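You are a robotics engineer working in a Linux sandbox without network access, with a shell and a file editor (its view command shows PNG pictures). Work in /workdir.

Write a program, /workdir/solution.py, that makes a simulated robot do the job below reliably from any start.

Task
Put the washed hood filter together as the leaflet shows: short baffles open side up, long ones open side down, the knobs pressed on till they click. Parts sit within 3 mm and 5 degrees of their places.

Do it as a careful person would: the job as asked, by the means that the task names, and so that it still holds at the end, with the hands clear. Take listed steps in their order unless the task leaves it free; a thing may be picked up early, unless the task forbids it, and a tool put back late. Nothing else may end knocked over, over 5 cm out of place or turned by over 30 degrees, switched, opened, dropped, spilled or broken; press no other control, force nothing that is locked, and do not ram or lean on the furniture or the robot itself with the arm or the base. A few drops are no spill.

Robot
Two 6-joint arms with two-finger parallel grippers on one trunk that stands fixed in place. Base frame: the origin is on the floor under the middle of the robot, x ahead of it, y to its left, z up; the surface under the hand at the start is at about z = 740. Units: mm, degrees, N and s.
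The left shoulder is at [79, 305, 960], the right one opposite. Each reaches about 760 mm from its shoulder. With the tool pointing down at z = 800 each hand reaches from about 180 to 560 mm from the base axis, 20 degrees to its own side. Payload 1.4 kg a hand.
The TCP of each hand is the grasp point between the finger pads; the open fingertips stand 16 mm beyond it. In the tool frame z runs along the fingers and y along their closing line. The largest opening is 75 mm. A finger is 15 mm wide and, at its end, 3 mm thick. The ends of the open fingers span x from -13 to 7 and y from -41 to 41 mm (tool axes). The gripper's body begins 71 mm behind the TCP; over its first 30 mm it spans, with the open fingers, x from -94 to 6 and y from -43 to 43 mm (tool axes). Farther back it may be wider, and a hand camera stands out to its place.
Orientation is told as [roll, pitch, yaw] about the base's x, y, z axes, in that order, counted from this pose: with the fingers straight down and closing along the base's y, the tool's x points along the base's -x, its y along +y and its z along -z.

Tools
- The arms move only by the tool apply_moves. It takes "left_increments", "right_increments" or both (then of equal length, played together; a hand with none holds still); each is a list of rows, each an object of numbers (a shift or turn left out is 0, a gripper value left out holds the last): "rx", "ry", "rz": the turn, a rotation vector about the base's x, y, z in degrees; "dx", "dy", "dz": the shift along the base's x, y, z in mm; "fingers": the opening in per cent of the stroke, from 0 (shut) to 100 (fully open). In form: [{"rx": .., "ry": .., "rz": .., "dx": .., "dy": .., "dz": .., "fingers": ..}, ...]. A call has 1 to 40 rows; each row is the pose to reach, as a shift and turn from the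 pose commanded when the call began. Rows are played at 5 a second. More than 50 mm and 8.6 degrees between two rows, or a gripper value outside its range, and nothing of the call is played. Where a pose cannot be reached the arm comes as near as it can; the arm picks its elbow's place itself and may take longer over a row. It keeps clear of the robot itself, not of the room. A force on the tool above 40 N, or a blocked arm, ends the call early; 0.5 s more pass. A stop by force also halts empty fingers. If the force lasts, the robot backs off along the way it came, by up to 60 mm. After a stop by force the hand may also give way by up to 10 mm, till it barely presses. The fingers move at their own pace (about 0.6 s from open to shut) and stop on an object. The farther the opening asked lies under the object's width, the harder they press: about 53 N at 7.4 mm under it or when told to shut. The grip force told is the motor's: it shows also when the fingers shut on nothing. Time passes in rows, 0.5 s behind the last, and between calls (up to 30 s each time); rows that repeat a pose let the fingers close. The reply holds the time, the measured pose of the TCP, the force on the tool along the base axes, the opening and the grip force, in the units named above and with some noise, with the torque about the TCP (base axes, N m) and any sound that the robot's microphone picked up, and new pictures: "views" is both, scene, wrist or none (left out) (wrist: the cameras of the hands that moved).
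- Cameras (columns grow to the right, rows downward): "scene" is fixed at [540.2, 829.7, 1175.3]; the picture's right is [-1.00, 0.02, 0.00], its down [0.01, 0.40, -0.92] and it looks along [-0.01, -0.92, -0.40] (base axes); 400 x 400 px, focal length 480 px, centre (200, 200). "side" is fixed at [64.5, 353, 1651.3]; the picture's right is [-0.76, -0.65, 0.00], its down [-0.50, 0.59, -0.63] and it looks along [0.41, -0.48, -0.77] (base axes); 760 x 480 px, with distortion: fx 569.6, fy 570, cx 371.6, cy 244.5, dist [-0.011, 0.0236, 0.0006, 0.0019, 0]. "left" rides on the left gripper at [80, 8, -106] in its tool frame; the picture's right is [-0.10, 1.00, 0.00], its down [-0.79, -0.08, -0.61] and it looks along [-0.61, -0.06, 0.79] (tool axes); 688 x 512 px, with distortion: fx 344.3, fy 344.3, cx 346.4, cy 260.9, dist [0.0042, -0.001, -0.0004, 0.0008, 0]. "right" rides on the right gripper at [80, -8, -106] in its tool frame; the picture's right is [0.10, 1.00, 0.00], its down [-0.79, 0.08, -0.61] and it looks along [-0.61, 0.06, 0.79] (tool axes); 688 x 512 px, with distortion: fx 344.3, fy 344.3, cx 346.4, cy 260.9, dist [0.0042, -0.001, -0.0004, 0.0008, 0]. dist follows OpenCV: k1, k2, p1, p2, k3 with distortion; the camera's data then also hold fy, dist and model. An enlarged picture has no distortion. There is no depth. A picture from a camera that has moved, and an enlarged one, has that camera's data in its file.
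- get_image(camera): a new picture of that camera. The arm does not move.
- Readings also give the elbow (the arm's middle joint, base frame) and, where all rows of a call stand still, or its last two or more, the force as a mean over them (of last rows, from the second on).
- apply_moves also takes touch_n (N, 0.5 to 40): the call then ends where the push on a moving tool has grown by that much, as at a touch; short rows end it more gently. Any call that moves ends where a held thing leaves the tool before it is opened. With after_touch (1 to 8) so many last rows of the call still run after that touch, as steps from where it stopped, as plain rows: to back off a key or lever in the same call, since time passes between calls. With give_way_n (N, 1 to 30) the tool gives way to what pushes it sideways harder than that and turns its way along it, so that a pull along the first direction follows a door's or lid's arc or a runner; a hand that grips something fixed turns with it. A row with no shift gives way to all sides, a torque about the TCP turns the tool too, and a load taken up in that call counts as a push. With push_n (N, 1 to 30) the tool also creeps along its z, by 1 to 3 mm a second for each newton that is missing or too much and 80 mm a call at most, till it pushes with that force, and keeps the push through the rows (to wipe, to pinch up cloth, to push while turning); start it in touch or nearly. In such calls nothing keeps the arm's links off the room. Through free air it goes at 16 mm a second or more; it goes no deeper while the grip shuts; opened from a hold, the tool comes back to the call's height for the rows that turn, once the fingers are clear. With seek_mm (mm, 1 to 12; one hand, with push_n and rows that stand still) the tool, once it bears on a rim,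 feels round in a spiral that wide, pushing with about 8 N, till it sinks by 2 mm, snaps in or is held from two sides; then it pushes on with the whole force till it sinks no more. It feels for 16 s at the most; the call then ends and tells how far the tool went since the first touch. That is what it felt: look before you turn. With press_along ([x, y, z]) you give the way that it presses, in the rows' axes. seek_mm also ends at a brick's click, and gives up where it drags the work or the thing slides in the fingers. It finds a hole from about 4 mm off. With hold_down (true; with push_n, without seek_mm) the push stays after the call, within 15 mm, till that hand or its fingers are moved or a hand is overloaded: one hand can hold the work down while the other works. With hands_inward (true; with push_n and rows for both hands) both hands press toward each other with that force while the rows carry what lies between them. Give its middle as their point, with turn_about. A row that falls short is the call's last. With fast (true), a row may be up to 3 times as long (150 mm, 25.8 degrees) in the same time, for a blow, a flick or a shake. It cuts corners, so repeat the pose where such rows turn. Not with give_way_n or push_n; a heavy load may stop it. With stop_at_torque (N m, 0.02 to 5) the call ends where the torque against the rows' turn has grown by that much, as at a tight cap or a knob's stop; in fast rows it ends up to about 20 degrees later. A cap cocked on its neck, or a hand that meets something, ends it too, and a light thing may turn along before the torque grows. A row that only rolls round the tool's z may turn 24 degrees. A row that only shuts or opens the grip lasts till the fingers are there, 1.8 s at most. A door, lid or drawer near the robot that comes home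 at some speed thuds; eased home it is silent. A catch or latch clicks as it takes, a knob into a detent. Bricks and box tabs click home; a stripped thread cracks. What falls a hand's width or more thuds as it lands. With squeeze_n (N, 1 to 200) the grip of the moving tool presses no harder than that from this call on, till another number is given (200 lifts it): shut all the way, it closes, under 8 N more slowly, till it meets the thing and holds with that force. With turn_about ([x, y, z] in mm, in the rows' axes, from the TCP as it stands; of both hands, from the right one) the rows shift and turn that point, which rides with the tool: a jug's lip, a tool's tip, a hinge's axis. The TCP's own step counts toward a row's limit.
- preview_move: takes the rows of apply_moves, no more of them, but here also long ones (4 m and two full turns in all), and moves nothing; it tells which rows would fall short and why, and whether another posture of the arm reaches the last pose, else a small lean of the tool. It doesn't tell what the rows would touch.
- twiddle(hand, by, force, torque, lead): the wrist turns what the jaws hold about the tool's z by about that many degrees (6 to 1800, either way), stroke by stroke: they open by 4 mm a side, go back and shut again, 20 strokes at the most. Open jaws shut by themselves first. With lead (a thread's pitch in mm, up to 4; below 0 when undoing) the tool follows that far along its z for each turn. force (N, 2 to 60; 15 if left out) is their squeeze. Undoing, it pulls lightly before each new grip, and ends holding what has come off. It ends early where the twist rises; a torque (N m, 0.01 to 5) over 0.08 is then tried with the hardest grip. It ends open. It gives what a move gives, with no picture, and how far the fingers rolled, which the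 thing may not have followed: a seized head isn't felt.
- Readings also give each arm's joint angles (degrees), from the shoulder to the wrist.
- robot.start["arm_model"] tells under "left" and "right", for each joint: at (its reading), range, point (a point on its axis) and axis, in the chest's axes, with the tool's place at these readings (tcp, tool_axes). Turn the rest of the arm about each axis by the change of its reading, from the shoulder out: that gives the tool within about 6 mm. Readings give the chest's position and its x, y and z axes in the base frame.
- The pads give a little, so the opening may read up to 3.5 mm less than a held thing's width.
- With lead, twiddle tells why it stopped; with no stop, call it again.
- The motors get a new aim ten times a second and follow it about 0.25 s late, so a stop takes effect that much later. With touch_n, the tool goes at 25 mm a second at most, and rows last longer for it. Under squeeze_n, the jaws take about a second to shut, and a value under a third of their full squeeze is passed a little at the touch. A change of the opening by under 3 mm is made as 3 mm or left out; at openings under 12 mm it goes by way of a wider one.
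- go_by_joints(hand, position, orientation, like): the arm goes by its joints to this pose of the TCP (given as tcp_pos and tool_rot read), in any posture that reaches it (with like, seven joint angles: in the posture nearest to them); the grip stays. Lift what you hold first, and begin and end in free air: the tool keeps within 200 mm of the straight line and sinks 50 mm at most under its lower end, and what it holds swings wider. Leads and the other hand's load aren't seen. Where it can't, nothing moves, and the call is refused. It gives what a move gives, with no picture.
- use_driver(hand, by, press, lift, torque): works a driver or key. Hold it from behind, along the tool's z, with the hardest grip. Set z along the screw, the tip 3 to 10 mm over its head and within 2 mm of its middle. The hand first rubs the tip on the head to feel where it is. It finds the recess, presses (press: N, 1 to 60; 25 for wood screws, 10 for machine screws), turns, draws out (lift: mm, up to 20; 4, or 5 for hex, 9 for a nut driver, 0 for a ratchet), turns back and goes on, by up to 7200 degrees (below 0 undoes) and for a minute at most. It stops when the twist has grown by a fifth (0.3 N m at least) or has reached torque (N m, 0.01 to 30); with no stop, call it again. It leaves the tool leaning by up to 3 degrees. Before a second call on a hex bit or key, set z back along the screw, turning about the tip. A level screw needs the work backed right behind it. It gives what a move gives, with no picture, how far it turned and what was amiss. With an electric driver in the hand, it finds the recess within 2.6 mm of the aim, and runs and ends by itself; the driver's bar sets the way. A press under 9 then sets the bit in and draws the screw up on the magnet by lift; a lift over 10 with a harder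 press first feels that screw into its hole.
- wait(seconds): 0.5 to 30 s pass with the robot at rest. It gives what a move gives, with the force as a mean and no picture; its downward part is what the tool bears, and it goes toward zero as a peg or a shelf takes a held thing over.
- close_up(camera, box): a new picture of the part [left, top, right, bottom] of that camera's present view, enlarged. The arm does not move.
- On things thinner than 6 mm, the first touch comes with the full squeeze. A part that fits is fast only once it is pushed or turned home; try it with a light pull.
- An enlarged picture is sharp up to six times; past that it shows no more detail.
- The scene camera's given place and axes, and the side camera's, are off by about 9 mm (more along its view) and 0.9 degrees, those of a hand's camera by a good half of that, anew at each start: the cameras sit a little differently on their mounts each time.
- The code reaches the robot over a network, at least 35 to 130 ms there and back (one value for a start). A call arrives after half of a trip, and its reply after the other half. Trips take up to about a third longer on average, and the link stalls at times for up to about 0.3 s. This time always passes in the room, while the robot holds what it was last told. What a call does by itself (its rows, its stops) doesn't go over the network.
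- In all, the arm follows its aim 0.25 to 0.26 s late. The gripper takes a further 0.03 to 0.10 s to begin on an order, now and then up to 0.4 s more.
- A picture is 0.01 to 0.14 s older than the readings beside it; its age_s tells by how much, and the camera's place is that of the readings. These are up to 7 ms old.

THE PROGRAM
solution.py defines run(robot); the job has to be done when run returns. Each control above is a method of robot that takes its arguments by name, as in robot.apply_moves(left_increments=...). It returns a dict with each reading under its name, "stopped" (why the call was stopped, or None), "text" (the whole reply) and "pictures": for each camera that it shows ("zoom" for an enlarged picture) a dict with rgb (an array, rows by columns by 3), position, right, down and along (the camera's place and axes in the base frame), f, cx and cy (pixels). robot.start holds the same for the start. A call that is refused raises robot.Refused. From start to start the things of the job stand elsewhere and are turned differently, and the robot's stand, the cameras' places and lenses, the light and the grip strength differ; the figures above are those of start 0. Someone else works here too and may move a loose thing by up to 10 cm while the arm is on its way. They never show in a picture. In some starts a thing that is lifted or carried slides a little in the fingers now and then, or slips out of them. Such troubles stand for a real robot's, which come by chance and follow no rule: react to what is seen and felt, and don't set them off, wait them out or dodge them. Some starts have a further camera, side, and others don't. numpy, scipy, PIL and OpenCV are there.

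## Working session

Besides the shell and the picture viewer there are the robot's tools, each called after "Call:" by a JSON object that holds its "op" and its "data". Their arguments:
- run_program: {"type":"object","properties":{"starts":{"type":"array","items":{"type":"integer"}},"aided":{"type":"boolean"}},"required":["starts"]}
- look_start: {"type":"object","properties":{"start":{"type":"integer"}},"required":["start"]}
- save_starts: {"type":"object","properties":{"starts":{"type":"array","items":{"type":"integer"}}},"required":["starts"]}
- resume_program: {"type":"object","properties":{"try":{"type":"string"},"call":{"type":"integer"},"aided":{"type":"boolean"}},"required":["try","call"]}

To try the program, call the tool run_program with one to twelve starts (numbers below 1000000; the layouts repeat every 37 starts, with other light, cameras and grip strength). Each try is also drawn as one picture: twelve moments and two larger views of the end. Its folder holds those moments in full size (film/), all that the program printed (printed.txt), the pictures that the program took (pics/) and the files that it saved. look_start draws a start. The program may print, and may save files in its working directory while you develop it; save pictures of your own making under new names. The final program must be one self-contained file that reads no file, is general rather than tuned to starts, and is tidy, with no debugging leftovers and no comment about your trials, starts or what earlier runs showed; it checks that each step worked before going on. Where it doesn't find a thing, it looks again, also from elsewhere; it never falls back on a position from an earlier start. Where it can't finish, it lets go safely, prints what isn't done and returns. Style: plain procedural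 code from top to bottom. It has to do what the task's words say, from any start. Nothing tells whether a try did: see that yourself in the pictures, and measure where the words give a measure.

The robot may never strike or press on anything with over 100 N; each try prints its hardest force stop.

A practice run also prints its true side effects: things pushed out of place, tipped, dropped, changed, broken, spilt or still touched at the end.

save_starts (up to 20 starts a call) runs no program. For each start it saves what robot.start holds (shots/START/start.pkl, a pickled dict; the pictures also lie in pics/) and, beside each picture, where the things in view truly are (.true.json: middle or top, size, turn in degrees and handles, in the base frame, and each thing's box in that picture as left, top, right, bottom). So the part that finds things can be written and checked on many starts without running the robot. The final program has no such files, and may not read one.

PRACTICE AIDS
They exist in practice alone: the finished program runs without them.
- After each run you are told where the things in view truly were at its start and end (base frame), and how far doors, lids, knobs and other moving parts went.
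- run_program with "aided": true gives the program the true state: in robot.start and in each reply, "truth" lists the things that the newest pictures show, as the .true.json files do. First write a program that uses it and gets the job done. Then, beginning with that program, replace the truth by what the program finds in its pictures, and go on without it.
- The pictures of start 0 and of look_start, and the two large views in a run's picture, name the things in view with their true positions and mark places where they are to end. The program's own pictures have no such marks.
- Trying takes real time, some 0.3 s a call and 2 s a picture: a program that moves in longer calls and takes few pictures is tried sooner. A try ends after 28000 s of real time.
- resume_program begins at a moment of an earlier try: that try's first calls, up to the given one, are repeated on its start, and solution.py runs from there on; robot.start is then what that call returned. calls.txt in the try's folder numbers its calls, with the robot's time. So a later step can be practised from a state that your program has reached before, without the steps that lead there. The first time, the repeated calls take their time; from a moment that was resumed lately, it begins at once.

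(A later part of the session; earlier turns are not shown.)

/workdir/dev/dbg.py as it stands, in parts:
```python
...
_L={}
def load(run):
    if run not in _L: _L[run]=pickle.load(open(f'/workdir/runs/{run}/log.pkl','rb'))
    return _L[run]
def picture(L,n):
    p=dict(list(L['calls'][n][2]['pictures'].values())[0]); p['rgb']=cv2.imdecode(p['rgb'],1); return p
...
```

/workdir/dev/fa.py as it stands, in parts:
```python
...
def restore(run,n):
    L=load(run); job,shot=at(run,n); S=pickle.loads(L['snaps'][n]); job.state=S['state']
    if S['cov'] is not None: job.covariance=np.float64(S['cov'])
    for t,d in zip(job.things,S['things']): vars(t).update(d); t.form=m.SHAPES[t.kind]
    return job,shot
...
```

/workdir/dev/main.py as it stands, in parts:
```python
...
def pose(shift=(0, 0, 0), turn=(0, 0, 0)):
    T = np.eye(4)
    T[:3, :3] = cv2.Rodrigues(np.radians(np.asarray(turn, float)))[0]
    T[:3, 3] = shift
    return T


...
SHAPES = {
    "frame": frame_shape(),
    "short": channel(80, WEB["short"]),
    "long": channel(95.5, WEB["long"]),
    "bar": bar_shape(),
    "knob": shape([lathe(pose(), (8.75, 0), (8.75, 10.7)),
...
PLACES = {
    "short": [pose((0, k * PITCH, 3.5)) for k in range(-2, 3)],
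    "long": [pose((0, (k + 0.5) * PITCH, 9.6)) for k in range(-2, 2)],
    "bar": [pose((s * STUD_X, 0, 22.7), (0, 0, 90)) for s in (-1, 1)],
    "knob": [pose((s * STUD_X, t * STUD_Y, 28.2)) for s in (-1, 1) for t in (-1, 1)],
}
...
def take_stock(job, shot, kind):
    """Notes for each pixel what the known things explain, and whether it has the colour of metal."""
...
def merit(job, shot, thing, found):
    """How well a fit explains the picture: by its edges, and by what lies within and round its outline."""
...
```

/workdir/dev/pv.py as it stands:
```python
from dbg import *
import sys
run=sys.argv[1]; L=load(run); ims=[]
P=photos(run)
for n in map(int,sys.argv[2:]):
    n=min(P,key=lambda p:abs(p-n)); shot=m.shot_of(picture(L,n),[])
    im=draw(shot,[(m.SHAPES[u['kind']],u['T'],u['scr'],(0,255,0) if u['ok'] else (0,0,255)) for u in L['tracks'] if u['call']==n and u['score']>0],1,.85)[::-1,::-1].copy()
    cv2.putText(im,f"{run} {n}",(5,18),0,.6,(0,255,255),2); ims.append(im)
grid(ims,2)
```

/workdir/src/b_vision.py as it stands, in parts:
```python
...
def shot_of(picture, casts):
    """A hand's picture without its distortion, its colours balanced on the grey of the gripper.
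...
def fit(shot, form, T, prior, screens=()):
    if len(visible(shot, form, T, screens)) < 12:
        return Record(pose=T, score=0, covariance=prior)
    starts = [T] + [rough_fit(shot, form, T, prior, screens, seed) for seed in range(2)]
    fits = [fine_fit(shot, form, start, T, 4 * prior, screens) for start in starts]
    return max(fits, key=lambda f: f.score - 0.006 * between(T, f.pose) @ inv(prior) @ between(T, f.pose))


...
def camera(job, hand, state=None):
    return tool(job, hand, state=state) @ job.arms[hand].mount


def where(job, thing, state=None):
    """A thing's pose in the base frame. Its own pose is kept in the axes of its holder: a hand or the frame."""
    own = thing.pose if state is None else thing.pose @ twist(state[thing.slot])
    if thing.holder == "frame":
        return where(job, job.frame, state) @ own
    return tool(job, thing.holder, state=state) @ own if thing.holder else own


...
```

```bash
cd /workdir && grep -nE "FILL long|FILL bar" runs/034_start162/trace.txt | cut -c1-80; sed -n '/FILL long/,/FILL bar/p' runs/034_start162/trace.txt | grep -vE "settle|force|frame0 ok|TRIM" | cut -c1-150
```

```text
233: 215 FILL long [ 0.  78.1  9.6] t=390
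298: 274 FILL long [ 0.  26.   9.6] t=492
352: 325 FILL long [  0.  -26.    9.6] t=560
501: 462 FILL long [  0.  -78.1   9.6] t=1009
551: 513 FILL bar [88.7  0.  22.7] t=1095
573: 533 FILL bar [-88.7   0.   22.7] t=1132
 215 FILL long [ 0.  78.1  9.6] t=390
 215  pick right long6 at [ 499.1 -256.6  743.9] up=1.00 g=[31.3  0.  20.8] z=[-5.7  0.  -8.2] price 5.2
 218      #130 r long6 ok 0.84 [ 0.4 -2.5  1.3 -0.3  0.5  0.2]
 221      #132 r long6 ok 0.75 [-1.5 -0.6 -0.4 -0.2  0.4  0. ]
 224   picked True w=33.0
 224  put_in long6 to [  0.  -78.1   9.6]
 226      #134 r long6* ok 0.69 [-1.5 -0.2  1.3  0.2  0.6 -0.2]
 229      #136 r long6* ok 0.73 [-0.4  0.   0.2 -0.1  0.   0.1]
 232      #138 r long6* ok 0.74 [-0.3  0.   0.1  0.1  0.   0.1]
 235      #140 r long6* ok 0.74 [-0.1  0.   0.   0.1  0.   0.1]
 238      #142 r long6* ok 0.74 [-0.1  0.   0.   0.  -0.   0. ]
 238    lined True [ 0.6  1.   1.9 -0.  -0.1  0.1] sd [0.5 0.1 0.2 0.2 0.1 0.1]
 239    lowered True [0.1 0.  0.5] F=[-0.3, -0.1, 0.0]
 242      #144 r long6 ok 0.68 [-0.2 -0.7  0.9  0.3 -0.7  0.1]
 242   put [  0.  -78.7  10.4   0.3  -0.7   0.1] lost=False holder=frame
 242  pick left long6 at [590.8  25.6 755.1] up=1.00 g=[-31.3  -0.   20.8] z=[ 5.7  0.  -8.2] price 1.2
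 245      #146 l long6 ok 0.72 [-0.3  0.2 -0.5 -0.2  0.1 -0. ]
 248      #148 l long6 NO 0.52 [ 1.6 -0.2 -0.2  0.  -0.4  0. ]
 248   picked False w=51.2
 248  SEARCH long6 near [590.8  25.5 754.9]
 252   FOUND True [592.   25.1 754.6   0.7  -0.8   3.1]
 252  pick left long6 at [592.   25.1 754.6] up=1.00 g=[-31.3  -0.   20.8] z=[ 5.7  0.  -8.2] price 1.2
 254      #152 l long6 ok 0.73 [-0.2 -0.3 -0.4 -0.6  0.6 -0.4]
 256      #154 l long6 ok 0.53 [ 0.7 -0.2 -0.4 -0.   0.1  0.1]
 259   picked True w=33.0
 259  put_in long6 to [-0.  78.1  9.6]
 261      #156 l long6* ok 0.70 [-0.9 -0.   1.1  0.1  0.3  0.2]
 264      #158 l long6* ok 0.65 [ 0.1  0.  -0.   0.1 -0.  -0. ]
 267      #160 l long6* ok 0.66 [ 0. -0. -0.  0.  0. -0.]
 270      #162 l long6* ok 0.67 [ 0.1  0.  -0.  -0.  -0.  -0. ]
 270    lined True [-0.   0.6 -0.1 -0.  -0.   0. ] sd [0.5 0.1 0.2 0.2 0.1 0.1]
 271    lowered True [ 1.3 -0.3  1.2] F=[-0.7, 0.6, 0.6]
 274      #164 l long6 ok 0.73 [ 0.2 -0.3  0.4 -0.1 -0.4 -0. ]
 274   put [ 0.2 77.8 10.  -0.1 -0.4 -0. ] lost=False holder=frame
 274 FILL long [ 0.  26.   9.6] t=492
 274  pick right long9 at [ 561.5 -248.8  744. ] up=1.00 g=[31.3 -0.  20.8] z=[-5.7  0.  -8.2] price 6.8
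 277      #166 r long9 ok 0.84 [-0.5  1.2  0.6 -0.2  0.4  0.4]
 280      #168 r long9 ok 0.80 [ 0.8 -0.3  0.7 -0.1 -0.  -0.1]
 284   picked True w=33.0
 284  put_in long9 to [  0.  -78.1   9.6]
 286      #170 r long9* ok 0.66 [ 3.8  0.6 -0.5  0.  -0.4 -0.2]
 289      #172 r long9* ok 0.66 [ 0.3  0.1 -0.2  0.1  0.   0. ]
 289    lined True [-0.6  0.1 -0.7 -0.2  0.1 -0.1] sd [0.6 0.1 0.3 0.3 0.1 0.1]
 297    lowered True [ 6.7 -0.5 -0. ] F=[-0.5, 0.3, -1.0]
 300      #174 r long9 ok 0.71 [ 0.3  0.3  0.4  0.2 -0.1  0. ]
 300   put [  0.3 -77.8  10.    0.1  -0.1   0. ] lost=False holder=frame
 300  pick left long9 at [593.2  26.4 754.5] up=1.00 g=[-31.3   0.   20.8] z=[ 5.7  0.  -8.2] price 1.3
 303      #176 l long9 ok 0.72 [ 0.4  0.2 -0.1 -0.  -0.3  0.1]
 307      #178 l long9 ok 0.54 [ 1.  -0.2 -0.3 -0.1 -0.  -0.1]
 309   picked True w=33.0
 309  put_in long9 to [-0.  26.   9.6]
 311      #180 l long9* ok 0.64 [-1.1 -0.1  0.7 -0.3  0.3  0. ]
 314      #182 l long9* ok 0.65 [ 0.3 -0.  -0.2 -0.1 -0.  -0. ]
 317      #184 l long9* ok 0.66 [ 0.3  0.  -0.1 -0.  -0.   0. ]
 319      #186 l long9* ok 0.65 [ 0.3 -0.  -0.1 -0.1 -0.  -0. ]
 319    lined True [ 0.5 -0.5  0.3  0.  -0.2 -0.1] sd [0.5 0.1 0.3 0.2 0.1 0.1]
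 322    lowered True [2.5 2.5 2.6] F=[6.4, -2.0, -3.2]
 325      #188 l long9 ok 0.76 [ 0.6 -0.2  0.4  0.1 -0.2 -0.1]
 325   put [ 0.5 25.8 10.1  0.1 -0.2 -0.1] lost=False holder=frame
 325 FILL long [  0.  -26.    9.6] t=560
 325  drag right long8 at [ 624.5 -248.4  744. ] by [-99.9  -5.2  -0. ] price 8.2
 328      #190 r long8 ok 0.76 [-0.6  0.6  0.5 -0.1 -0.2  0.2]
 330      #192 r long8 ok 0.73 [ 0.1 -0.3 -0.6  0.1  0.   0.2]
 337  SEARCH long8 near [ 521.  -253.5  744. ]
 341   FOUND True [ 519.9 -254.   745.8    0.4   -0.9  -86.2]
 341  pick right long8 at [ 519.9 -254.   745.8] up=1.00 g=[47.1  0.  20.4] z=[-6.4  0.  -7.7] price 3.4
 343      #196 r long8 ok 0.78 [-1.1 -1.  -2.7 -1.4  1.4  0.2]
 345      #198 r long8 ok 0.74 [-1.   0.2  0.6  0.  -0.4  0. ]
 349   picked True w=33.0
 349  put_in long8 to [ -0.  -26.    9.6]
 349    INJECT row 22 of 28
 350    STOP injected: the held thing left the tool
 350   put [  -0.8 -102.8   76.4  -10.2   11.6   16. ] lost=False holder=right
 350  SEARCH long8 near [593.4   0.4 820.9]
 355   FOUND True [ 589.4  -86.   763.9 -168.8  -57.4   -2.9]
 355  pick left long8 at [589.4 -86.  763.9] up=-1.00 g=[-77.6  -7.7  -7. ] z=[2.6 4.8 8.4] price 14.2
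 357      #202 l long8 ok 0.89 [ -0.2 -10.5  -6.2   2.2  -0.2  -0.3]
 359      #204 l long8 ok 0.87 [ 0.2 -0.7 -1.3  0.3  0.6 -0.3]
 364   picked False w=41.6
 364  SEARCH long8 near [584.  -79.  769.6]
 369   FOUND True [ 595.9  -96.4  768.2 -165.5  -59.3   -4.5]
 369  drag right long8 at [595.9 -96.4 768.2] by [-25.4  30.9  -0. ] price 55.0
 371      #208 r long8 ok 0.71 [ 4.   5.   0.1  0.2 -1.  -0.4]
 375      #210 r long8 ok 0.67 [-4.9  3.7 -0.9  0.8  0.6 -0.1]
 382  SEARCH long8 near [574.9 -73.5 768.8]
 386   FOUND True [ 588.7  -91.1  756.1   20.2 -178.7    4.7]
 386  drag right long8 at [588.7 -91.1 756.1] by [-15.6  68.2  -0. ] price 55.2
 388      #214 r long8 ok 0.80 [ 0.4 -6.   5.8 -0.4 -0.2 -0.2]
 389    TEXT right hand out of reach, approached as far as the arm can: row 6 (row 6: joint 4, 6 at its end (1 is at the shoulder); short by 4.0 mm an
 392      #216 r long8 ok 0.86 [-1.4 -1.9 -0.8 -0.2  0.   0.3]
 406    TEXT right hand out of reach, approached as far as the arm can: row 3 (row 3: joint 4, 6 at its end (1 is at the shoulder); short by 10.0 mm a
 406  SEARCH long8 near [572.7 -17.6 751.3]
 408      #217 r frame0 NO 0.26 [ 1.5 -0.3 -0.4  0.7  0.4 -0.3]
 410      #218 r frame0 NO 0.26 [-3.2 -4.  -2.2  0.1  0.5 -0.1]
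 410   FOUND True [574.1 -61.5 755.7 179.9   0.4  -0.2]
 410  drag right long8 at [574.1 -61.5 755.7] by [ -0.6 130.   -0. ] price 55.9
 412      #219 r frame0 NO 0.29 [ 0.8  2.2 -2.3  0.3 -0.6 -0.3]
 412      #220 r long8 ok 0.82 [ 1.8 -1.9  1.4 -0.7 -0.3  0.2]
 413    TEXT right hand out of reach, approached as far as the arm can: row 2 (row 2: joint 4, 6 at its end (1 is at the shoulder); short by 10.0 mm a
 416      #221 r frame0 NO 0.23 [ 6.  -6.5  0.7  0.3 -0.1 -0.6]
 416      #222 r long8 ok 0.78 [-1.6 -1.7 -0.3  0.1  0.2 -0.6]
 418    TEXT right hand out of reach, approached as far as the arm can: row 1 (row 1: joint 4, 6 at its end (1 is at the shoulder); short by 12.0 mm a
 427    TEXT right hand out of reach, approached as far as the arm can: row 2 (row 2: joint 4, 6 at its end (1 is at the shoulder); short by 14.0 mm a
 428    TEXT right hand out of reach, approached as far as the arm can: row 3 (row 3: joint 4, 6 at its end (1 is at the shoulder); short by 11.0 mm a
 429    TEXT right hand out of reach, approached as far as the arm can: row 2 (row 2: joint 4, 6 at its end (1 is at the shoulder); short by 27.0 mm a
 430  SEARCH long8 near [573.8  68.1 754.5]
 433      #223 l frame0 NO 0.22 [-3.  -2.1 -1.4  0.7  0.8 -0.3]
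 435      #224 l frame0 NO 0.22 [-0.5  0.4 -1.9  0.4  0.7 -0.2]
 435   FOUND True [581.5 156.6 773.2  -1.9  16.1 174.4]
 435  pick left long8 at [581.5 156.6 773.2] up=0.98 g=[30.2 -0.  21.2] z=[-4.7  0.  -8.8] price 0.9
 437      #225 l frame0 NO 0.22 [-3.8 -5.6  0.6  0.2  0.3 -1.1]
 437      #226 l long8 ok 0.56 [-0.3 -9.2 -7.  -8.4  0.5  0.6]
 440      #227 l frame0 NO 0.20 [-0.2  0.1  0.3 -0.3  0.4  0.1]
 440      #228 l long8 ok 0.50 [-2.5 -0.4 -3.6 -2.7 -0.8 -0.1]
 443   picked True w=32.7
 443  put_in long8 to [  0.  -26.    9.6]
 445      #229 l frame0 NO 0.16 [ 1.1 -0.8  0.5  0.2 -1.2 -0.2]
 446      #230 l frame0 NO 0.25 [  0.  -11.3   3.7  -0.1  -0.8  -2.2]
 447      #231 l frame0 NO 0.24 [ -0.5 -11.3   3.8  -0.1  -0.7  -2.3]
 447    lined False [-3.3 -0.6  9.5 -0.1  0.2 -0.4] sd [3.1 1.4 3.  1.4 3.  1.3]
 447  SEARCH frame0 near [588.5 102.1 744.5]
 450   FOUND True [588.5 139.4 744.7  -0.    0.2  -4. ]
 453      #234 l long8* ok 0.63 [ 5.4  0.2 -8.6  1.2  1.9  0.1]
 456      #236 l long8* ok 0.61 [ 1.4 -0.  -0.7  0.1 -0.2  0. ]
 458      #238 l long8* ok 0.63 [ 0.7 -0.  -0.4  0.  -0.  -0. ]
 458    lined True [ 0.5 -0.6 -0.6  0.1 -0.  -0. ] sd [0.5 0.1 0.3 0.3 0.1 0.1]
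 459    lowered True [0.6 0.9 0.8] F=[4.8, -1.6, 0.4]
 462      #240 l long8 ok 0.74 [ 0.1 -0.1  0.5 -0.1 -0.4 -0.3]
 462   put [  0.2 -26.1  10.1  -0.   -0.4  -0.3] lost=False holder=frame
 462 FILL long [  0.  -78.1   9.6] t=1009
 462  drag right long7 at [ 686.7 -241.5  744. ] by [-169.4  -14.7   -0. ] price 10.3
 465      #242 r long7 ok 0.49 [ 0.7 -7.2  1.1 -0.5  0.5 -1.4]
 469      #244 r long7 ok 0.53 [-2.5  0.4  0.4  1.1 -0.6 -0.9]
 479  SEARCH long7 near [ 512.3 -254.8  744.3]
 483   FOUND True [ 512.2 -241.   745.4    0.5   -0.8  -87.1]
 483  pick right long7 at [ 512.2 -241.   745.4] up=1.00 g=[47.1 -0.  20.4] z=[-6.4  0.  -7.7] price 3.0
 485      #248 r long7 ok 0.79 [-2.4 -0.4 -2.4 -1.3  1.2  0.3]
 489      #250 r long7 ok 0.74 [-0.1 -0.7  0.4  0.  -0.3 -0.1]
 491   picked True w=33.0
 491  put_in long7 to [  0.  -78.1   9.6]
 493      #252 r long7* ok 0.67 [ 2.3 -0.2  1.9  0.4  0.2  0.2]
 496      #254 r long7* ok 0.76 [-4.1  0.1  1.  -0.1  0.4 -0.3]
 499      #256 r long7* ok 0.76 [-1.9  0.1  0.5 -0.   0.1 -0.1]
 502      #258 r long7* ok 0.76 [-1.2  0.   0.3 -0.   0.  -0.1]
 505      #260 r long7* ok 0.75 [-0.8  0.   0.2 -0.   0.  -0. ]
 505    lined True [-0.8 -0.3 -1.1 -0.1 -0.   0.1] sd [0.5 0.1 0.2 0.2 0.1 0.1]
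 508    lowered True [ 1.8 -0.3  4.6] F=[6.5, 8.6, -3.4]
 511      #262 r long7 ok 0.75 [ 1.1 -0.   0.2 -0.5 -0.4 -0.4]
 511   put [  0.6 -78.1   9.9  -0.4  -0.3  -0.3] lost=False holder=frame
 513      #264 r long6 ok 0.79 [ 0.7  0.6 -0.6  1.  -0.2 -0.4]
 513      #265 r long7 ok 0.74 [ 1.1  0.2 -0.6  0.4 -0.1  0.2]
 513      #266 r long8 ok 0.75 [-0.3 -0.3  0.2 -0.1  0.1 -0. ]
 513      #267 r long9 ok 0.62 [ 0.9  3.  -0.9  2.5 -0.9 -0.6]
 513 REVIEW long True [ 0.1 -0.4  0.3] [0.9 0.  0.2] [ 0.2 -0.4  0.6] [-0.3  1.6  0.7]
 513 FILL bar [88.7  0.  22.7] t=1095
```

```bash
cd /workdir/dev && awk '$1>=436' ../runs/034_start159/trace.txt | grep -vE "settle|force|TRIM" | cut -c1-130 | head -50; python pv.py 034_start162 513 355 && cp m.png m1.png; python pv.py 034_start159 442 444 446 448
```

```text
 438   picked True w=20.7
 438  put_in knob14 to [-88.7 132.2  28.2]
 438    INJECT row 19 of 24
 439    STOP injected: the held thing left the tool
 439   put [-72.1  54.8  84.8  -2.2   2.3  46.9] lost=False holder=right
 439  SEARCH knob14 near [521.6  81.1 829.8]
 442      #266 l frame0 ok 0.61 [ 2.7 -1.2 -0.9 -0.2  0.5 -0.2]
 444      #267 l frame0 ok 0.69 [-2.6 -1.9 -0.6  0.  -0.1  0.1]
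 447      #268 r frame0 ok 0.58 [-0.7 -2.7  1.4  0.2 -0.2 -0.4]
 450      #269 l frame0 ok 0.64 [1.7 0.8 0.1 0.1 0.3 0.4]
 452      #270 l frame0 ok 0.76 [-2.2 -0.9 -0.6 -0.1 -0.   0. ]
 452   FOUND True [ 656.9   37.2  781.1   -0.2 -163.8    6.4]
 452  SEARCH knob14 near [656.9  37.2 781.1]
 454      #271 l frame0 ok 0.75 [-0.1  1.8  0.2  0.1 -0.3  0.3]
 456      #272 l frame0 ok 0.69 [-1.3 -1.3  0.6 -0.  -0.1 -0.3]
 459      #273 r frame0 ok 0.70 [-1.4  0.7  0.2 -0.  -0.2  0.3]
 461      #274 r frame0 ok 0.62 [ 0.2  0.3 -1.6  0.1 -0.3 -0.5]
 464      #275 l frame0 ok 0.78 [ 0.5 -0.1 -0.1 -0.1 -0.1  0.1]
 466      #276 l frame0 ok 0.75 [-0.1  0.1  0.1  0.  -0.   0.1]
 469      #277 r frame0 ok 0.80 [-0.5 -0.3  1.4 -0.1 -0.   0.1]
 471      #278 r frame0 ok 0.67 [ 0.6  1.1  0.6  0.1 -0.   0.3]
 474      #279 l frame0 ok 0.64 [ 1.9 -0.2 -1.1  0.1  0.4  0.1]
 476      #280 l frame0 ok 0.63 [ 1.5 -0.2 -0.4  0.1  0.3  0.1]
 479      #281 r frame0 ok 0.63 [ 2.2 -0.5 -0.3 -0.2  0.1 -0.1]
 481      #282 r frame0 ok 0.60 [ 1.  -0.7  0.3 -0.  -0.1  0.1]
 484      #283 l frame0 ok 0.76 [-1.7 -0.6  1.   0.4  0.1 -0.1]
 486      #284 l frame0 ok 0.62 [ 1.7  1.4 -0.9  0.1  0.2  0.4]
 486 Traceback (most recent call last):
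  File "/workdir/dev/wrap.py", line 79, in go
    try: (entry or m.run)(px)
         ~~~~~~~~~~~~~~~~^^^^
  File "solution.py", line 1667, in run
    trouble = assemble(job)
  File "solution.py", line 1657, in assemble
    if not any(thing.place is place for thing in parts) and not fill(job, kind, place):
                                                                ~~~~^^^^^^^^^^^^^^^^^^
  File "/workdir/dev/wrap.py", line 33, in g
    r=f(*a,**k)
  File "solution.py", line 1613, in fill
    if thing.lost and not search(job, thing, thing.pose[:3, 3]):
                          ~~~~~~^^^^^^^^^^^^^^^^^^^^^^^^^^^^^^^
  File "/workdir/dev/wrap.py", line 33, in g
    r=f(*a,**k)
  File "solution.py", line 1694, in search
    r=_search(job,thing,near,*a); job.views=-999
  File "solution.py", line 1323, in search
    shot = look_at(job, hand, point)
  File "solution.py", line 1699, in look_at
    if job.views>14: raise SystemError('search too long')
                     ^^^^^^^^^^^^^^^^^^^^^^^^^^^^^^^^^^^^
```

View /workdir/dev/m1.png

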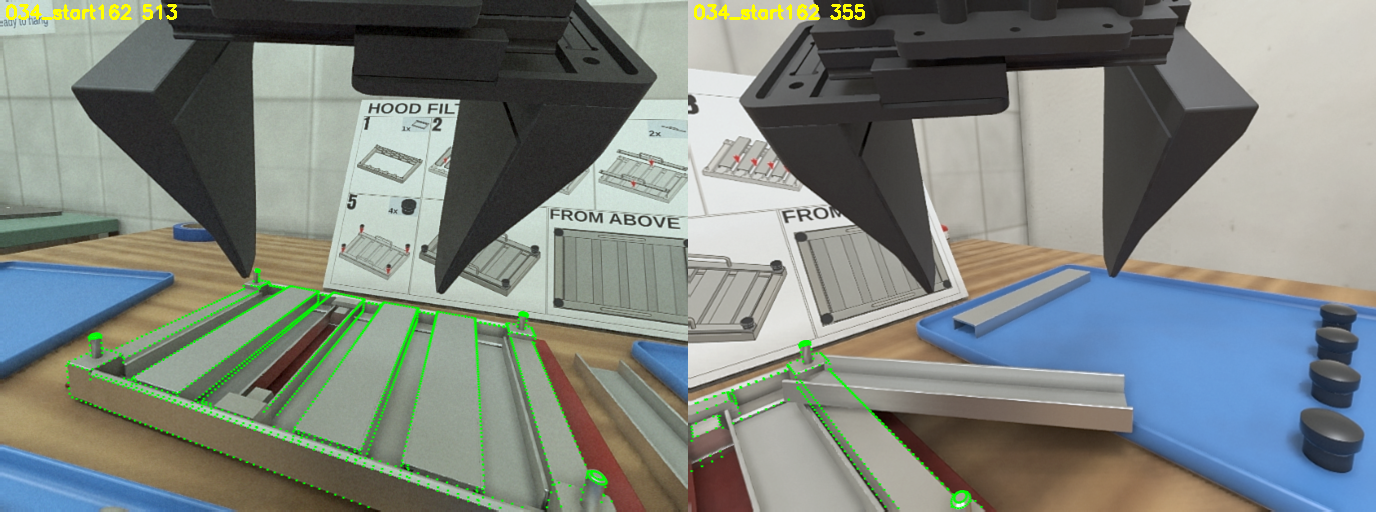

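View /workdir/dev/m.png

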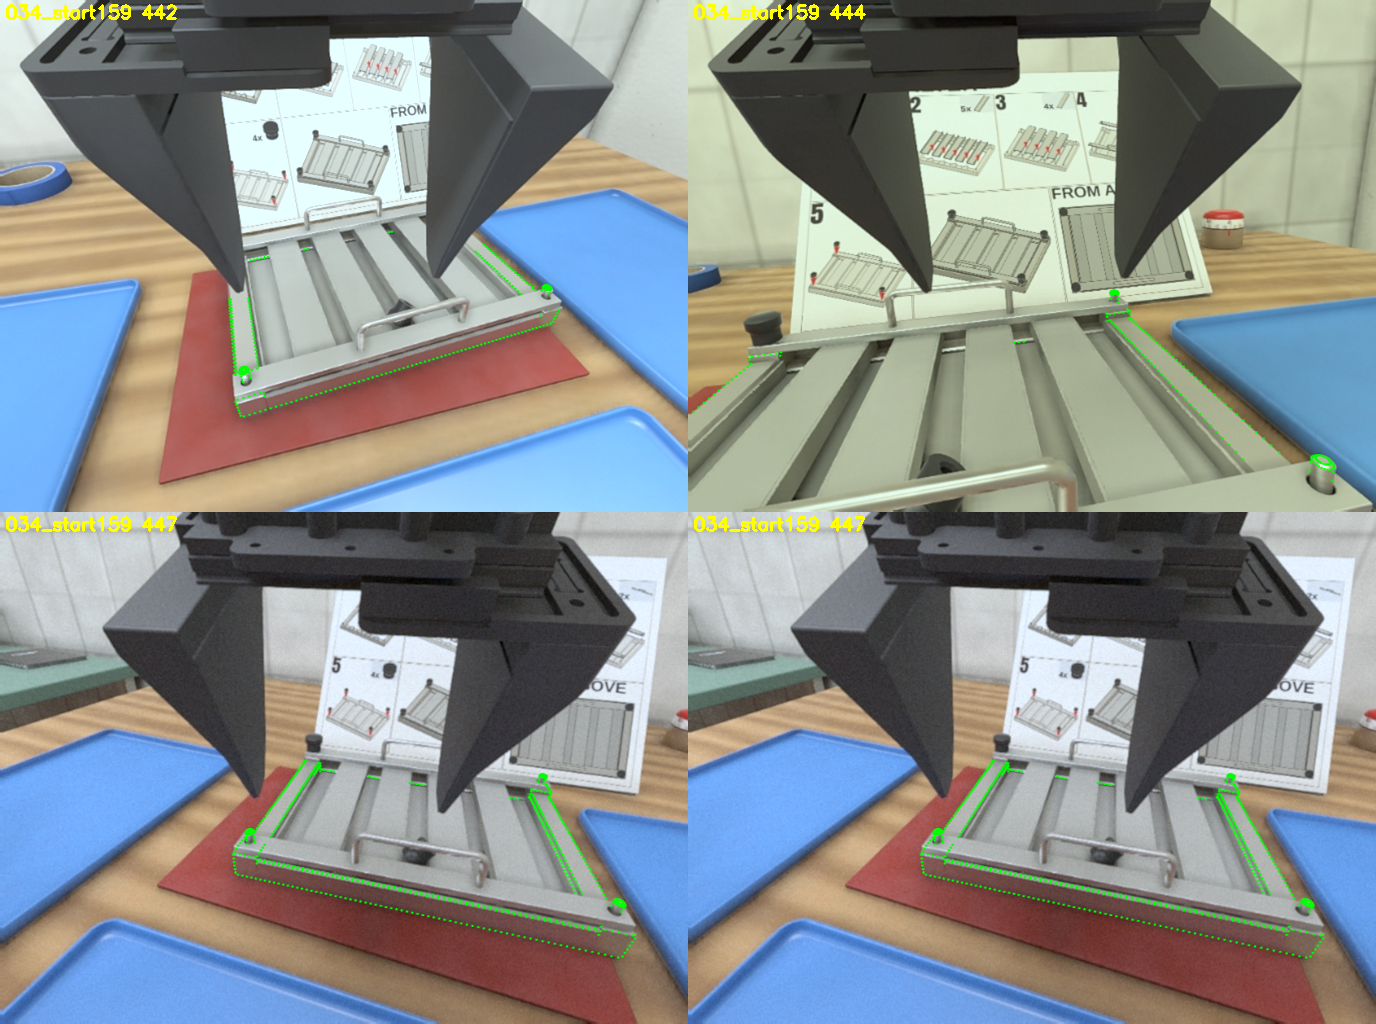

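```bash
cd /workdir/dev && cat ev7.py; sed -n '40,100p' dbg.py
```

```text
# two-look evaluation: ev7.py run:a:b ...
from ev import *
def two(a):
    run,i,j=a.split(':'); looks=[]
    for n in (i,j):
        job,shot,th,tr=case(f'cases/{run}_{n}.pkl'); looks.append((shot,m.candidates(job,shot,th)))
    out=[a]
    for shot,o in looks: out+=['   %.2f %s c%.0f'%(f.merit,err(f.pose,th,tr),m.contact(job,th,f.pose)) for f in o[:3]]+['']
    m.find_again(job,th,looks); out.append(f"  => {'miss' if th.lost else err(th.pose,th,tr)}")
    ims=[draw(s,[] if th.lost else [(th.form,m.inv(s.eye)@th.pose,[],(0,255,0))],1,.9)[::-1,::-1].copy() for s,_ in looks]
    return out,ims
if __name__=='__main__':
    import multiprocessing as mp
    with mp.Pool(2) as P: R=P.map(two,sys.argv[1:],1)
    for o,_ in R: print(*(o if len(R)<5 else (o[0],o[-1])),sep='\n' if len(R)<5 else ' ')
    grid(sum([r[1] for r in R[:3]],[]),2)
def refit(run,ids,crop=None,scale=1,n=2,form=None):
    ims=[];L=load(run)
    for i in ids:
        t=L['tracks'][i]; shot=m.shot_of(picture(L,t['call'])); F=form or m.SHAPES[t['kind']]; f=m.fit(shot,F,t['T0'],t['prior'],t['scr'])
        im=draw(shot,[(F,f.pose,t['scr'],(0,255,0))],scale,.9); print(i,round(f.score,2),m.between(t['T0'],f.pose),np.sqrt(np.diag(t['prior'])))
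        if crop: im=im[int(crop[1]*scale):int(crop[3]*scale),int(crop[0]*scale):int(crop[2]*scale)]
        im=im[::-1,::-1].copy(); cv2.putText(im,f"#{i} {f.score:.2f}",(5,18),0,.6,(0,255,255),2); ims.append(im)
    grid(ims,n)
def at(run,n):
    L=load(run); job=L['job']; k=n
    while 'left_tcp_pos' not in L['calls'][k][2]: k-=1
    job.reply=L['calls'][k][2]; shot=m.shot_of(picture(L,n)); shot.hand=L['calls'][n][1]['camera']
    return job,shot
def photos(run): return [n for n,c in enumerate(load(run)['calls']) if c[0]=='get_image']
```

```bash
cd /workdir/dev && cat ev.py | head -40; cat cc.py | head -40
```

```text
# evaluate find_again on the cases: ev.py [pattern..]
import os; os.environ['OMP_NUM_THREADS']='1'; os.environ['OPENBLAS_NUM_THREADS']='1'
from dbg import *
import glob,sys
cv2.setNumThreads(1)
def case(f):
    c=pickle.load(open(f,'rb')); job=c['job']
    for t in job.things: t.form=m.SHAPES[t.kind]; t.refuted=[]
    for a in job.arms.values(): a.misses=[]
    p=dict(list(c['pic'].values())[0]); p['rgb']=cv2.imdecode(p['rgb'],1); shot=m.shot_of(p); shot.hand=c['hand']
    if not job.frame.lost: m.track(job,shot,job.frame)
    return job,shot,job.things[c['i']],c['truth']
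def err(T,th,tr):
    if tr is None: return 'notruth',False
    d=m.middle(T,th)-tr['centre']; tilt=np.degrees(np.arccos(np.clip(T[2,2],-1,1)))
    y=tr['yaw']+(0 if th.kind=='bar' else 90); dy=0 if th.kind=='knob' or tr['tilt']>30 and tr['tilt']<150 else (m.heading(T)-y+90)%180-90
    return f"d={d.round()} yaw {dy:.0f} tilt {tilt:.0f}/{tr['tilt']}", m.norm(d)<20 and abs(dy)<8 and abs(tilt-tr['tilt'])<25
def one(f):
    job,shot,th,tr=case(f); t0=time.time(); m.find_again(job,shot,th); eye=m.camera(job,shot.hand)
    e,ok=err(th.pose,th,tr); st='miss' if th.lost else 'ok' if ok else 'WRONG'
    im=draw(shot,[] if th.lost else [(th.form,m.inv(eye)@th.pose,[],(0,255,0) if ok else (0,0,255))],1,.9)
    if tr: cv2.circle(im,tuple(int(v) for v in m.pixels(shot,m.apply(m.inv(eye),[tr['centre']]))[0]),5,(255,0,255),1)
    im=im[::-1,::-1].copy(); n=os.path.basename(f)[:-4]; cv2.putText(im,n+' '+st,(5,18),0,.6,(0,255,255),2)
    return n,th.kind,st,e if not th.lost else '',round(time.time()-t0),getattr(shot,'note',''),im
if __name__=='__main__':
    import multiprocessing as mp
    fs=sorted(sum([glob.glob(f'cases/{p}.pkl') for p in sys.argv[1:] or ['*']],[]))
    with mp.Pool(2) as P: R=P.map(one,fs,1)
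    for r in R:
        if r[2]!='ok' or len(R)<13: print(*r[:6])
    print({s:sum(r[2]==s for r in R) for s in('ok','miss','WRONG')},'mean s',np.mean([r[4] for r in R]))
    pickle.dump(R,open('ev.pkl','wb'))
    bad=[r[6] for r in R if r[2]!='ok' or len(R)<7]
    if bad: grid([b[130:] if len(bad)>6 else b for b in bad[:12]],3 if len(bad)>4 else 2)
from dbg import *
import sys,dbg
for run in sys.argv[1:]:
    L=load(run)
    for h in m.HANDS:
        C=[];M=[]
        for n in [0]+photos(run):
            P=L['calls'][n][2]['pictures']
            if h not in P: continue
            rgb=cv2.imdecode(P[h]['rgb'],1).astype(float); c=np.median(rgb[476:510,220:450],axis=(0,1))+1; C.append(c)
            for u in L['tracks']:
                if u['call']==n and u['ok'] and u['kind']=='long' and u['hand']==h and not u['held']:
                    s=m.Record(centre=np.array([P[h]['cx'],P[h]['cy']]),f=P[h]['f']); q=m.pixels(s,m.apply(u['T'],[(x,0,12.8) for x in range(-80,81,8)])).astype(int); q=q[(q>0).all(1)&(q<(688,512)).all(1)]
                    if len(q)>10: M.append(np.median(rgb[q[:,1],q[:,0]],0))
        C=np.array(C); r=np.log(C[:,0]/C[:,2]); M=np.array(M).reshape(-1,3); rm=np.log(M[:,0]/M[:,2])
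        print(run,h[0],'level',C.mean().round(),'R/B first %.2f survey %.2f pct'%(r[0],np.median(r[:7])),np.percentile(r,[0,5,25,50,75,95,100]),'metal',np.percentile(rm,[10,50,90]) if len(M) else '')
    dbg._L.clear()
```

```bash
cd /workdir/dev && cat > sl.py <<'X'
# empty against filled slots at the review photos: edge score and merit
import os; os.environ['OMP_NUM_THREADS']='1'; os.environ['OPENBLAS_NUM_THREADS']='1'
from dbg import *
import dbg,sys,re,glob,copy
cv2.setNumThreads(1)
def restore(run,n):
    L=load(run); job=L['job']; s=pickle.loads(L['snaps'][n]); k=n
    while 'left_tcp_pos' not in L['calls'][k][2]: k-=1
    job.reply=L['calls'][k][2]
    for t,d in zip(job.things,s['things']): vars(t).update(d); t.form=m.SHAPES[t.kind]
    job.state=s['state'].copy()
    if s['cov'] is not None: job.covariance=np.float64(s['cov'])
    hand=L['calls'][n][1]['camera']; shot=m.shot_of(picture(L,n),list(job.arms[hand].casts)); shot.hand=hand
    fr=[u for u in L['tracks'] if u['call']==n and u['kind']=='frame']
    if fr and fr[0]['ok']: job.frame.pose=m.camera(job,hand)@fr[0]['T']; job.arms[hand].clarity=fr[0]['score']+.03
    return job,shot
def test(job,shot,th,T):
    keep=dict(vars(th)); th.lost=True; th.refuted=[]; shot.explained*=0
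    m.take_stock(job,shot,th.kind); prior=np.diag(np.square([1.5,1.5,1.5,2,1.2,.7]))
    f=m.fit(shot,th.form,m.inv(shot.eye)@T,prior,shot.screens); cl=job.arms[shot.hand].clarity
    r=(f.score/cl,m.merit(job,shot,th,f)/cl); vars(th).update(keep); return r
def one(run):
    out=[]
    for l in open(f'/workdir/runs/{run}/trace.txt'):
        k=re.match(r' *(\d+) REVIEW (short|long) True',l)
        if not k: continue
        job,shot=restore(run,int(k[1])); kind=k[2]; nxt={'short':'long','long':'bar'}[kind]
        for th in job.things:
            if th.kind==kind: out.append((kind,'full',*test(job,shot,th,m.where(job,th)),run,k[1]))
        th=next(t for t in job.things if t.kind==nxt)
        for P in m.PLACES[nxt]: out.append((nxt,'empty',*test(job,shot,th,job.frame.pose@P),run,k[1]))
    dbg._L.clear(); return out
if __name__=='__main__':
    import multiprocessing as mp
    runs=[os.path.basename(d) for p in sys.argv[1:] for d in sorted(glob.glob(f'/workdir/runs/{p}*'))]
    with mp.Pool(2) as P: R=sum(P.map(one,runs,1),[])
    for key in sorted({r[:2] for r in R}):
        v=[r for r in R if r[:2]==key]; print(key,len(v),'score',np.percentile([r[2] for r in v],[0,5,50,95,100]),'merit',np.percentile([r[3] for r in v],[0,5,50,95,100]))
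        v.sort(key=lambda r:r[3]*(1 if key[1]=='full' else -1)); print('    ',[(round(r[2],2),round(r[3],2),*r[4:]) for r in v[:3]])
X
time python sl.py 033 034 2>&1 | sed 's/np.float64//g'
```

```text
('bar', 'empty') 32 score [0.18 0.23 0.39 0.59 0.65] merit [-0.56 -0.43  0.06  0.2   0.21]
     [((0.36), (0.21), '033_start129', '299'), ((0.35), (0.21), '033_start128', '228'), ((0.4), (0.2), '033_start123', '238')]
('long', 'empty') 64 score [0.23 0.32 0.46 0.65 0.7 ] merit [-0.32 -0.22 -0.08  0.13  0.21]
     [((0.67), (0.21), '033_start89', '134'), ((0.7), (0.16), '034_start154', '134'), ((0.57), (0.14), '033_start127', '119')]
('long', 'full') 64 score [0.75 0.87 0.98 1.08 1.15] merit [0.05 0.8  0.96 1.08 1.14]
     [((0.75), (0.05), '034_start162', '513'), ((0.95), (0.75), '034_start156', '240'), ((0.84), (0.77), '033_start129', '299')]
('short', 'full') 80 score [0.79 0.84 0.98 1.1  1.15] merit [0.49 0.56 0.89 1.02 1.07]
     [((1.07), (0.49), '033_start123', '140'), ((1.03), (0.51), '034_start148', '187'), ((0.79), (0.52), '033_start127', '119')]
real	4m3.710s
user	7m48.452s
sys	0m2.845s
```

```bash
cd /workdir && for f in runs/0[123]*/trace.txt; do grep -A8 "STOP stopped.*left the tool" $f | grep -E "STOP|SEARCH|FOUND" | head -30 | awk -v f=$f '/STOP/{printf "\n%s %s row %s ",substr(f,6,13),$1,$6} /SEARCH/{printf "%s %s%s %s %s | ",$3,$5,$6,$7,$8} /FOUND/{printf "found %s %s %s %s %s %s %s | ",$4,$5,$6,$7,$8,$9,$10}'; done | cut -c1-170
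```

```text
010_start123/ 78 row 4 bar10 [352.2124.7 817.5]  | 
011_start0/tr 36 row 4 short2 [395.4282.1 804.6]  | found [ 460. 285.5 748.9 -127.3 123.8 -1.5] | 
011_start9/tr 55 row 13 short4 [605.5192.3 806.1]  | found [591.6 261. 749.3 5.4 -4.2 45. ] | 
013_start5/tr 53 row 9 short4 [603.5-90.6 793.2]  | found [610.7 -51.4 747.5 9.4 -0.9 13.2]  | 
013_start8/tr 155 row 7 short4 [544.9338.5 805.8]  | found [528.1 358.9 746.3 -2.5 -1.5 80.6]  | 
015_start5/tr 68 row 11 short5 [588.2209.4 811.5]  | found [559. 252.7 754.2 3.7 -4.1 61.3]  | 
017_start2/tr 281 row 4 long8 [571.9 -277.8 803.8] | found [ 565.5 -280.8 744.7 -1.1 -0.8 85.8] | 
019_start13/t 166 row 5 long7 [465.3 -364. 805.2] | found [ 457. -369. 746.1 -1.4 -0.4 81.1] | 
019_start16/t 238 row 7 bar11 [351.1-36.6 806.6]  | found [297.4 -62.4 744.5 -1.6 -0.9 87.6]  | 
019_start2/tr 36 row 6 short1 [365.5433.9 806.8]  | found [340.2 432.6 740.3 -9.5 -7. 96.4]  | 
019_start4/tr 304 row 6 bar10 [329.5-28.4 814.5]  | found [289.7 -50.9 744.9 0.6 -1.4 -85.3]  | 
024_start38/t 70 row 6 short1 [620.6-33.5 806.4]  | found [ 601.7 -1.8 757.6 -8.7 -0.2 -178.7] | 
025_start49/t 151 row 4 long7 [387.2 -241.4 804.8] | found [ 381.7 -237.9 745.1 -0.2 -0.8 85.7] | 
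031_start93/t 89 row 11 short4 [535.2226. 801.3]  | found [512.7 263.8 753. -6.9 2.1 70.8]  | 
032_start118/ 98 row 6 short4 [574.411.9 803.7]  | found [575.7 412.7 742.8 -1.2 -0.4 104.9]  | 
032_start118/ 182 row 6 long6 [450.4 -296.6 807.9] | found [ 429. -302.8 743.9 -1.7 -0.9 92.8] | 
032_start123/ 95 row 6 short4 [553.2419.4 805.3]  | found [537.1 434.5 744.4 -1.3 -1.5 88.6]  | 
032_start83/t 328 row 5 bar10 [397.471.1 827.9]  | found [375.4 71.9 763.5 -84.7 -88.3 53. ] | bar10 [375.471.9 763.5]  | 
033_start123/ 52 row 4 short2 [415.8451.8 804.4]  | found [412.5 448.1 745. 1.2 -0.9 -89.8]  | 
```

```bash
cd /workdir/dev && python - <<'X'
from dbg import *
L=load('034_start162')
for n in range(355,366):
    name,kw,r=L['calls'][n]
    if name=='apply_moves': print(n,len(list(kw.values())[0]),r['left_tcp_pos'],r['left_tool_rot'],r['left_width'],r['left_gripper_force'],r['left_wrist_force'])
X
awk '$1>=355 && $1<=369' ../runs/034_start162/trace.txt | cut -c1-140; python pv.py 034_start162 357 359 367 371
```

```text
356 23 [512.9, -148.5, 826.6] [34.4, 12.3, -135.3] 50.8 0.1 [2.1, -4.3, 1.4]
358 3 [510.2, -142.4, 800.3] [33.0, 12.0, -135.5] 50.8 0.0 [3.3, -3.5, 0.7]
360 2 [520.4, -143.0, 781.8] [32.6, 12.0, -135.0] 50.8 0.0 [-4.8, 5.9, 1.6]
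361 1 [521.7, -144.1, 783.7] [32.5, 12.2, -135.1] 50.8 0.1 [-3.8, 4.3, 1.2]
362 2 [522.1, -144.5, 785.5] [32.6, 12.2, -135.2] 1.0 55.1 [-3.5, 3.3, 1.0]
363 2 [521.9, -144.1, 784.3] [32.4, 12.5, -135.4] 41.6 0.2 [0.6, -1.3, -0.1]
364 5 [510.1, -121.7, 837.2] [32.3, 12.6, -135.1] 41.6 0.2 [5.5, -8.0, -0.7]
365 30 [311.4, 417.2, 940.9] [-0.3, -14.8, -0.2] 41.6 0.0 [1.5, -0.3, -0.5]
 355      #200 l frame0 ok 0.68 [-0.7 -0.6  1.  -0.2  0.1 -0.4]
 355   FOUND True [ 589.4  -86.   763.9 -168.8  -57.4   -2.9]
 355  pick left long8 at [589.4 -86.  763.9] up=-1.00 g=[-77.6  -7.7  -7. ] z=[2.6 4.8 8.4] price 14.2
 357      #201 l frame0 ok 0.69 [ 0.   0.7 -1.5 -0.2 -0.3 -0.2]
 357      #202 l long8 ok 0.89 [ -0.2 -10.5  -6.2   2.2  -0.2  -0.3]
 358     settle n=1 [ 0.7 -0.7  0.1]
 359      #203 l frame0 ok 0.66 [ 1.2  2.8 -1.6 -0.3 -0.2  0.2]
 359      #204 l long8 ok 0.87 [ 0.2 -0.7 -1.3  0.3  0.6 -0.3]
 361     settle n=2 [ 0.4 -1.   0.3]
 364   picked False w=41.6
 364  SEARCH long8 near [584.  -79.  769.6]
 367      #205 r frame0 ok 0.71 [-0.3 -1.2 -1.   0.1  0.2  0. ]
 369      #206 r frame0 ok 0.69 [-0.6  2.   0.   0.   0.1  0.2]
 369   FOUND True [ 595.9  -96.4  768.2 -165.5  -59.3   -4.5]
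 369  drag right long8 at [595.9 -96.4 768.2] by [-25.4  30.9  -0. ] price 55.0
```

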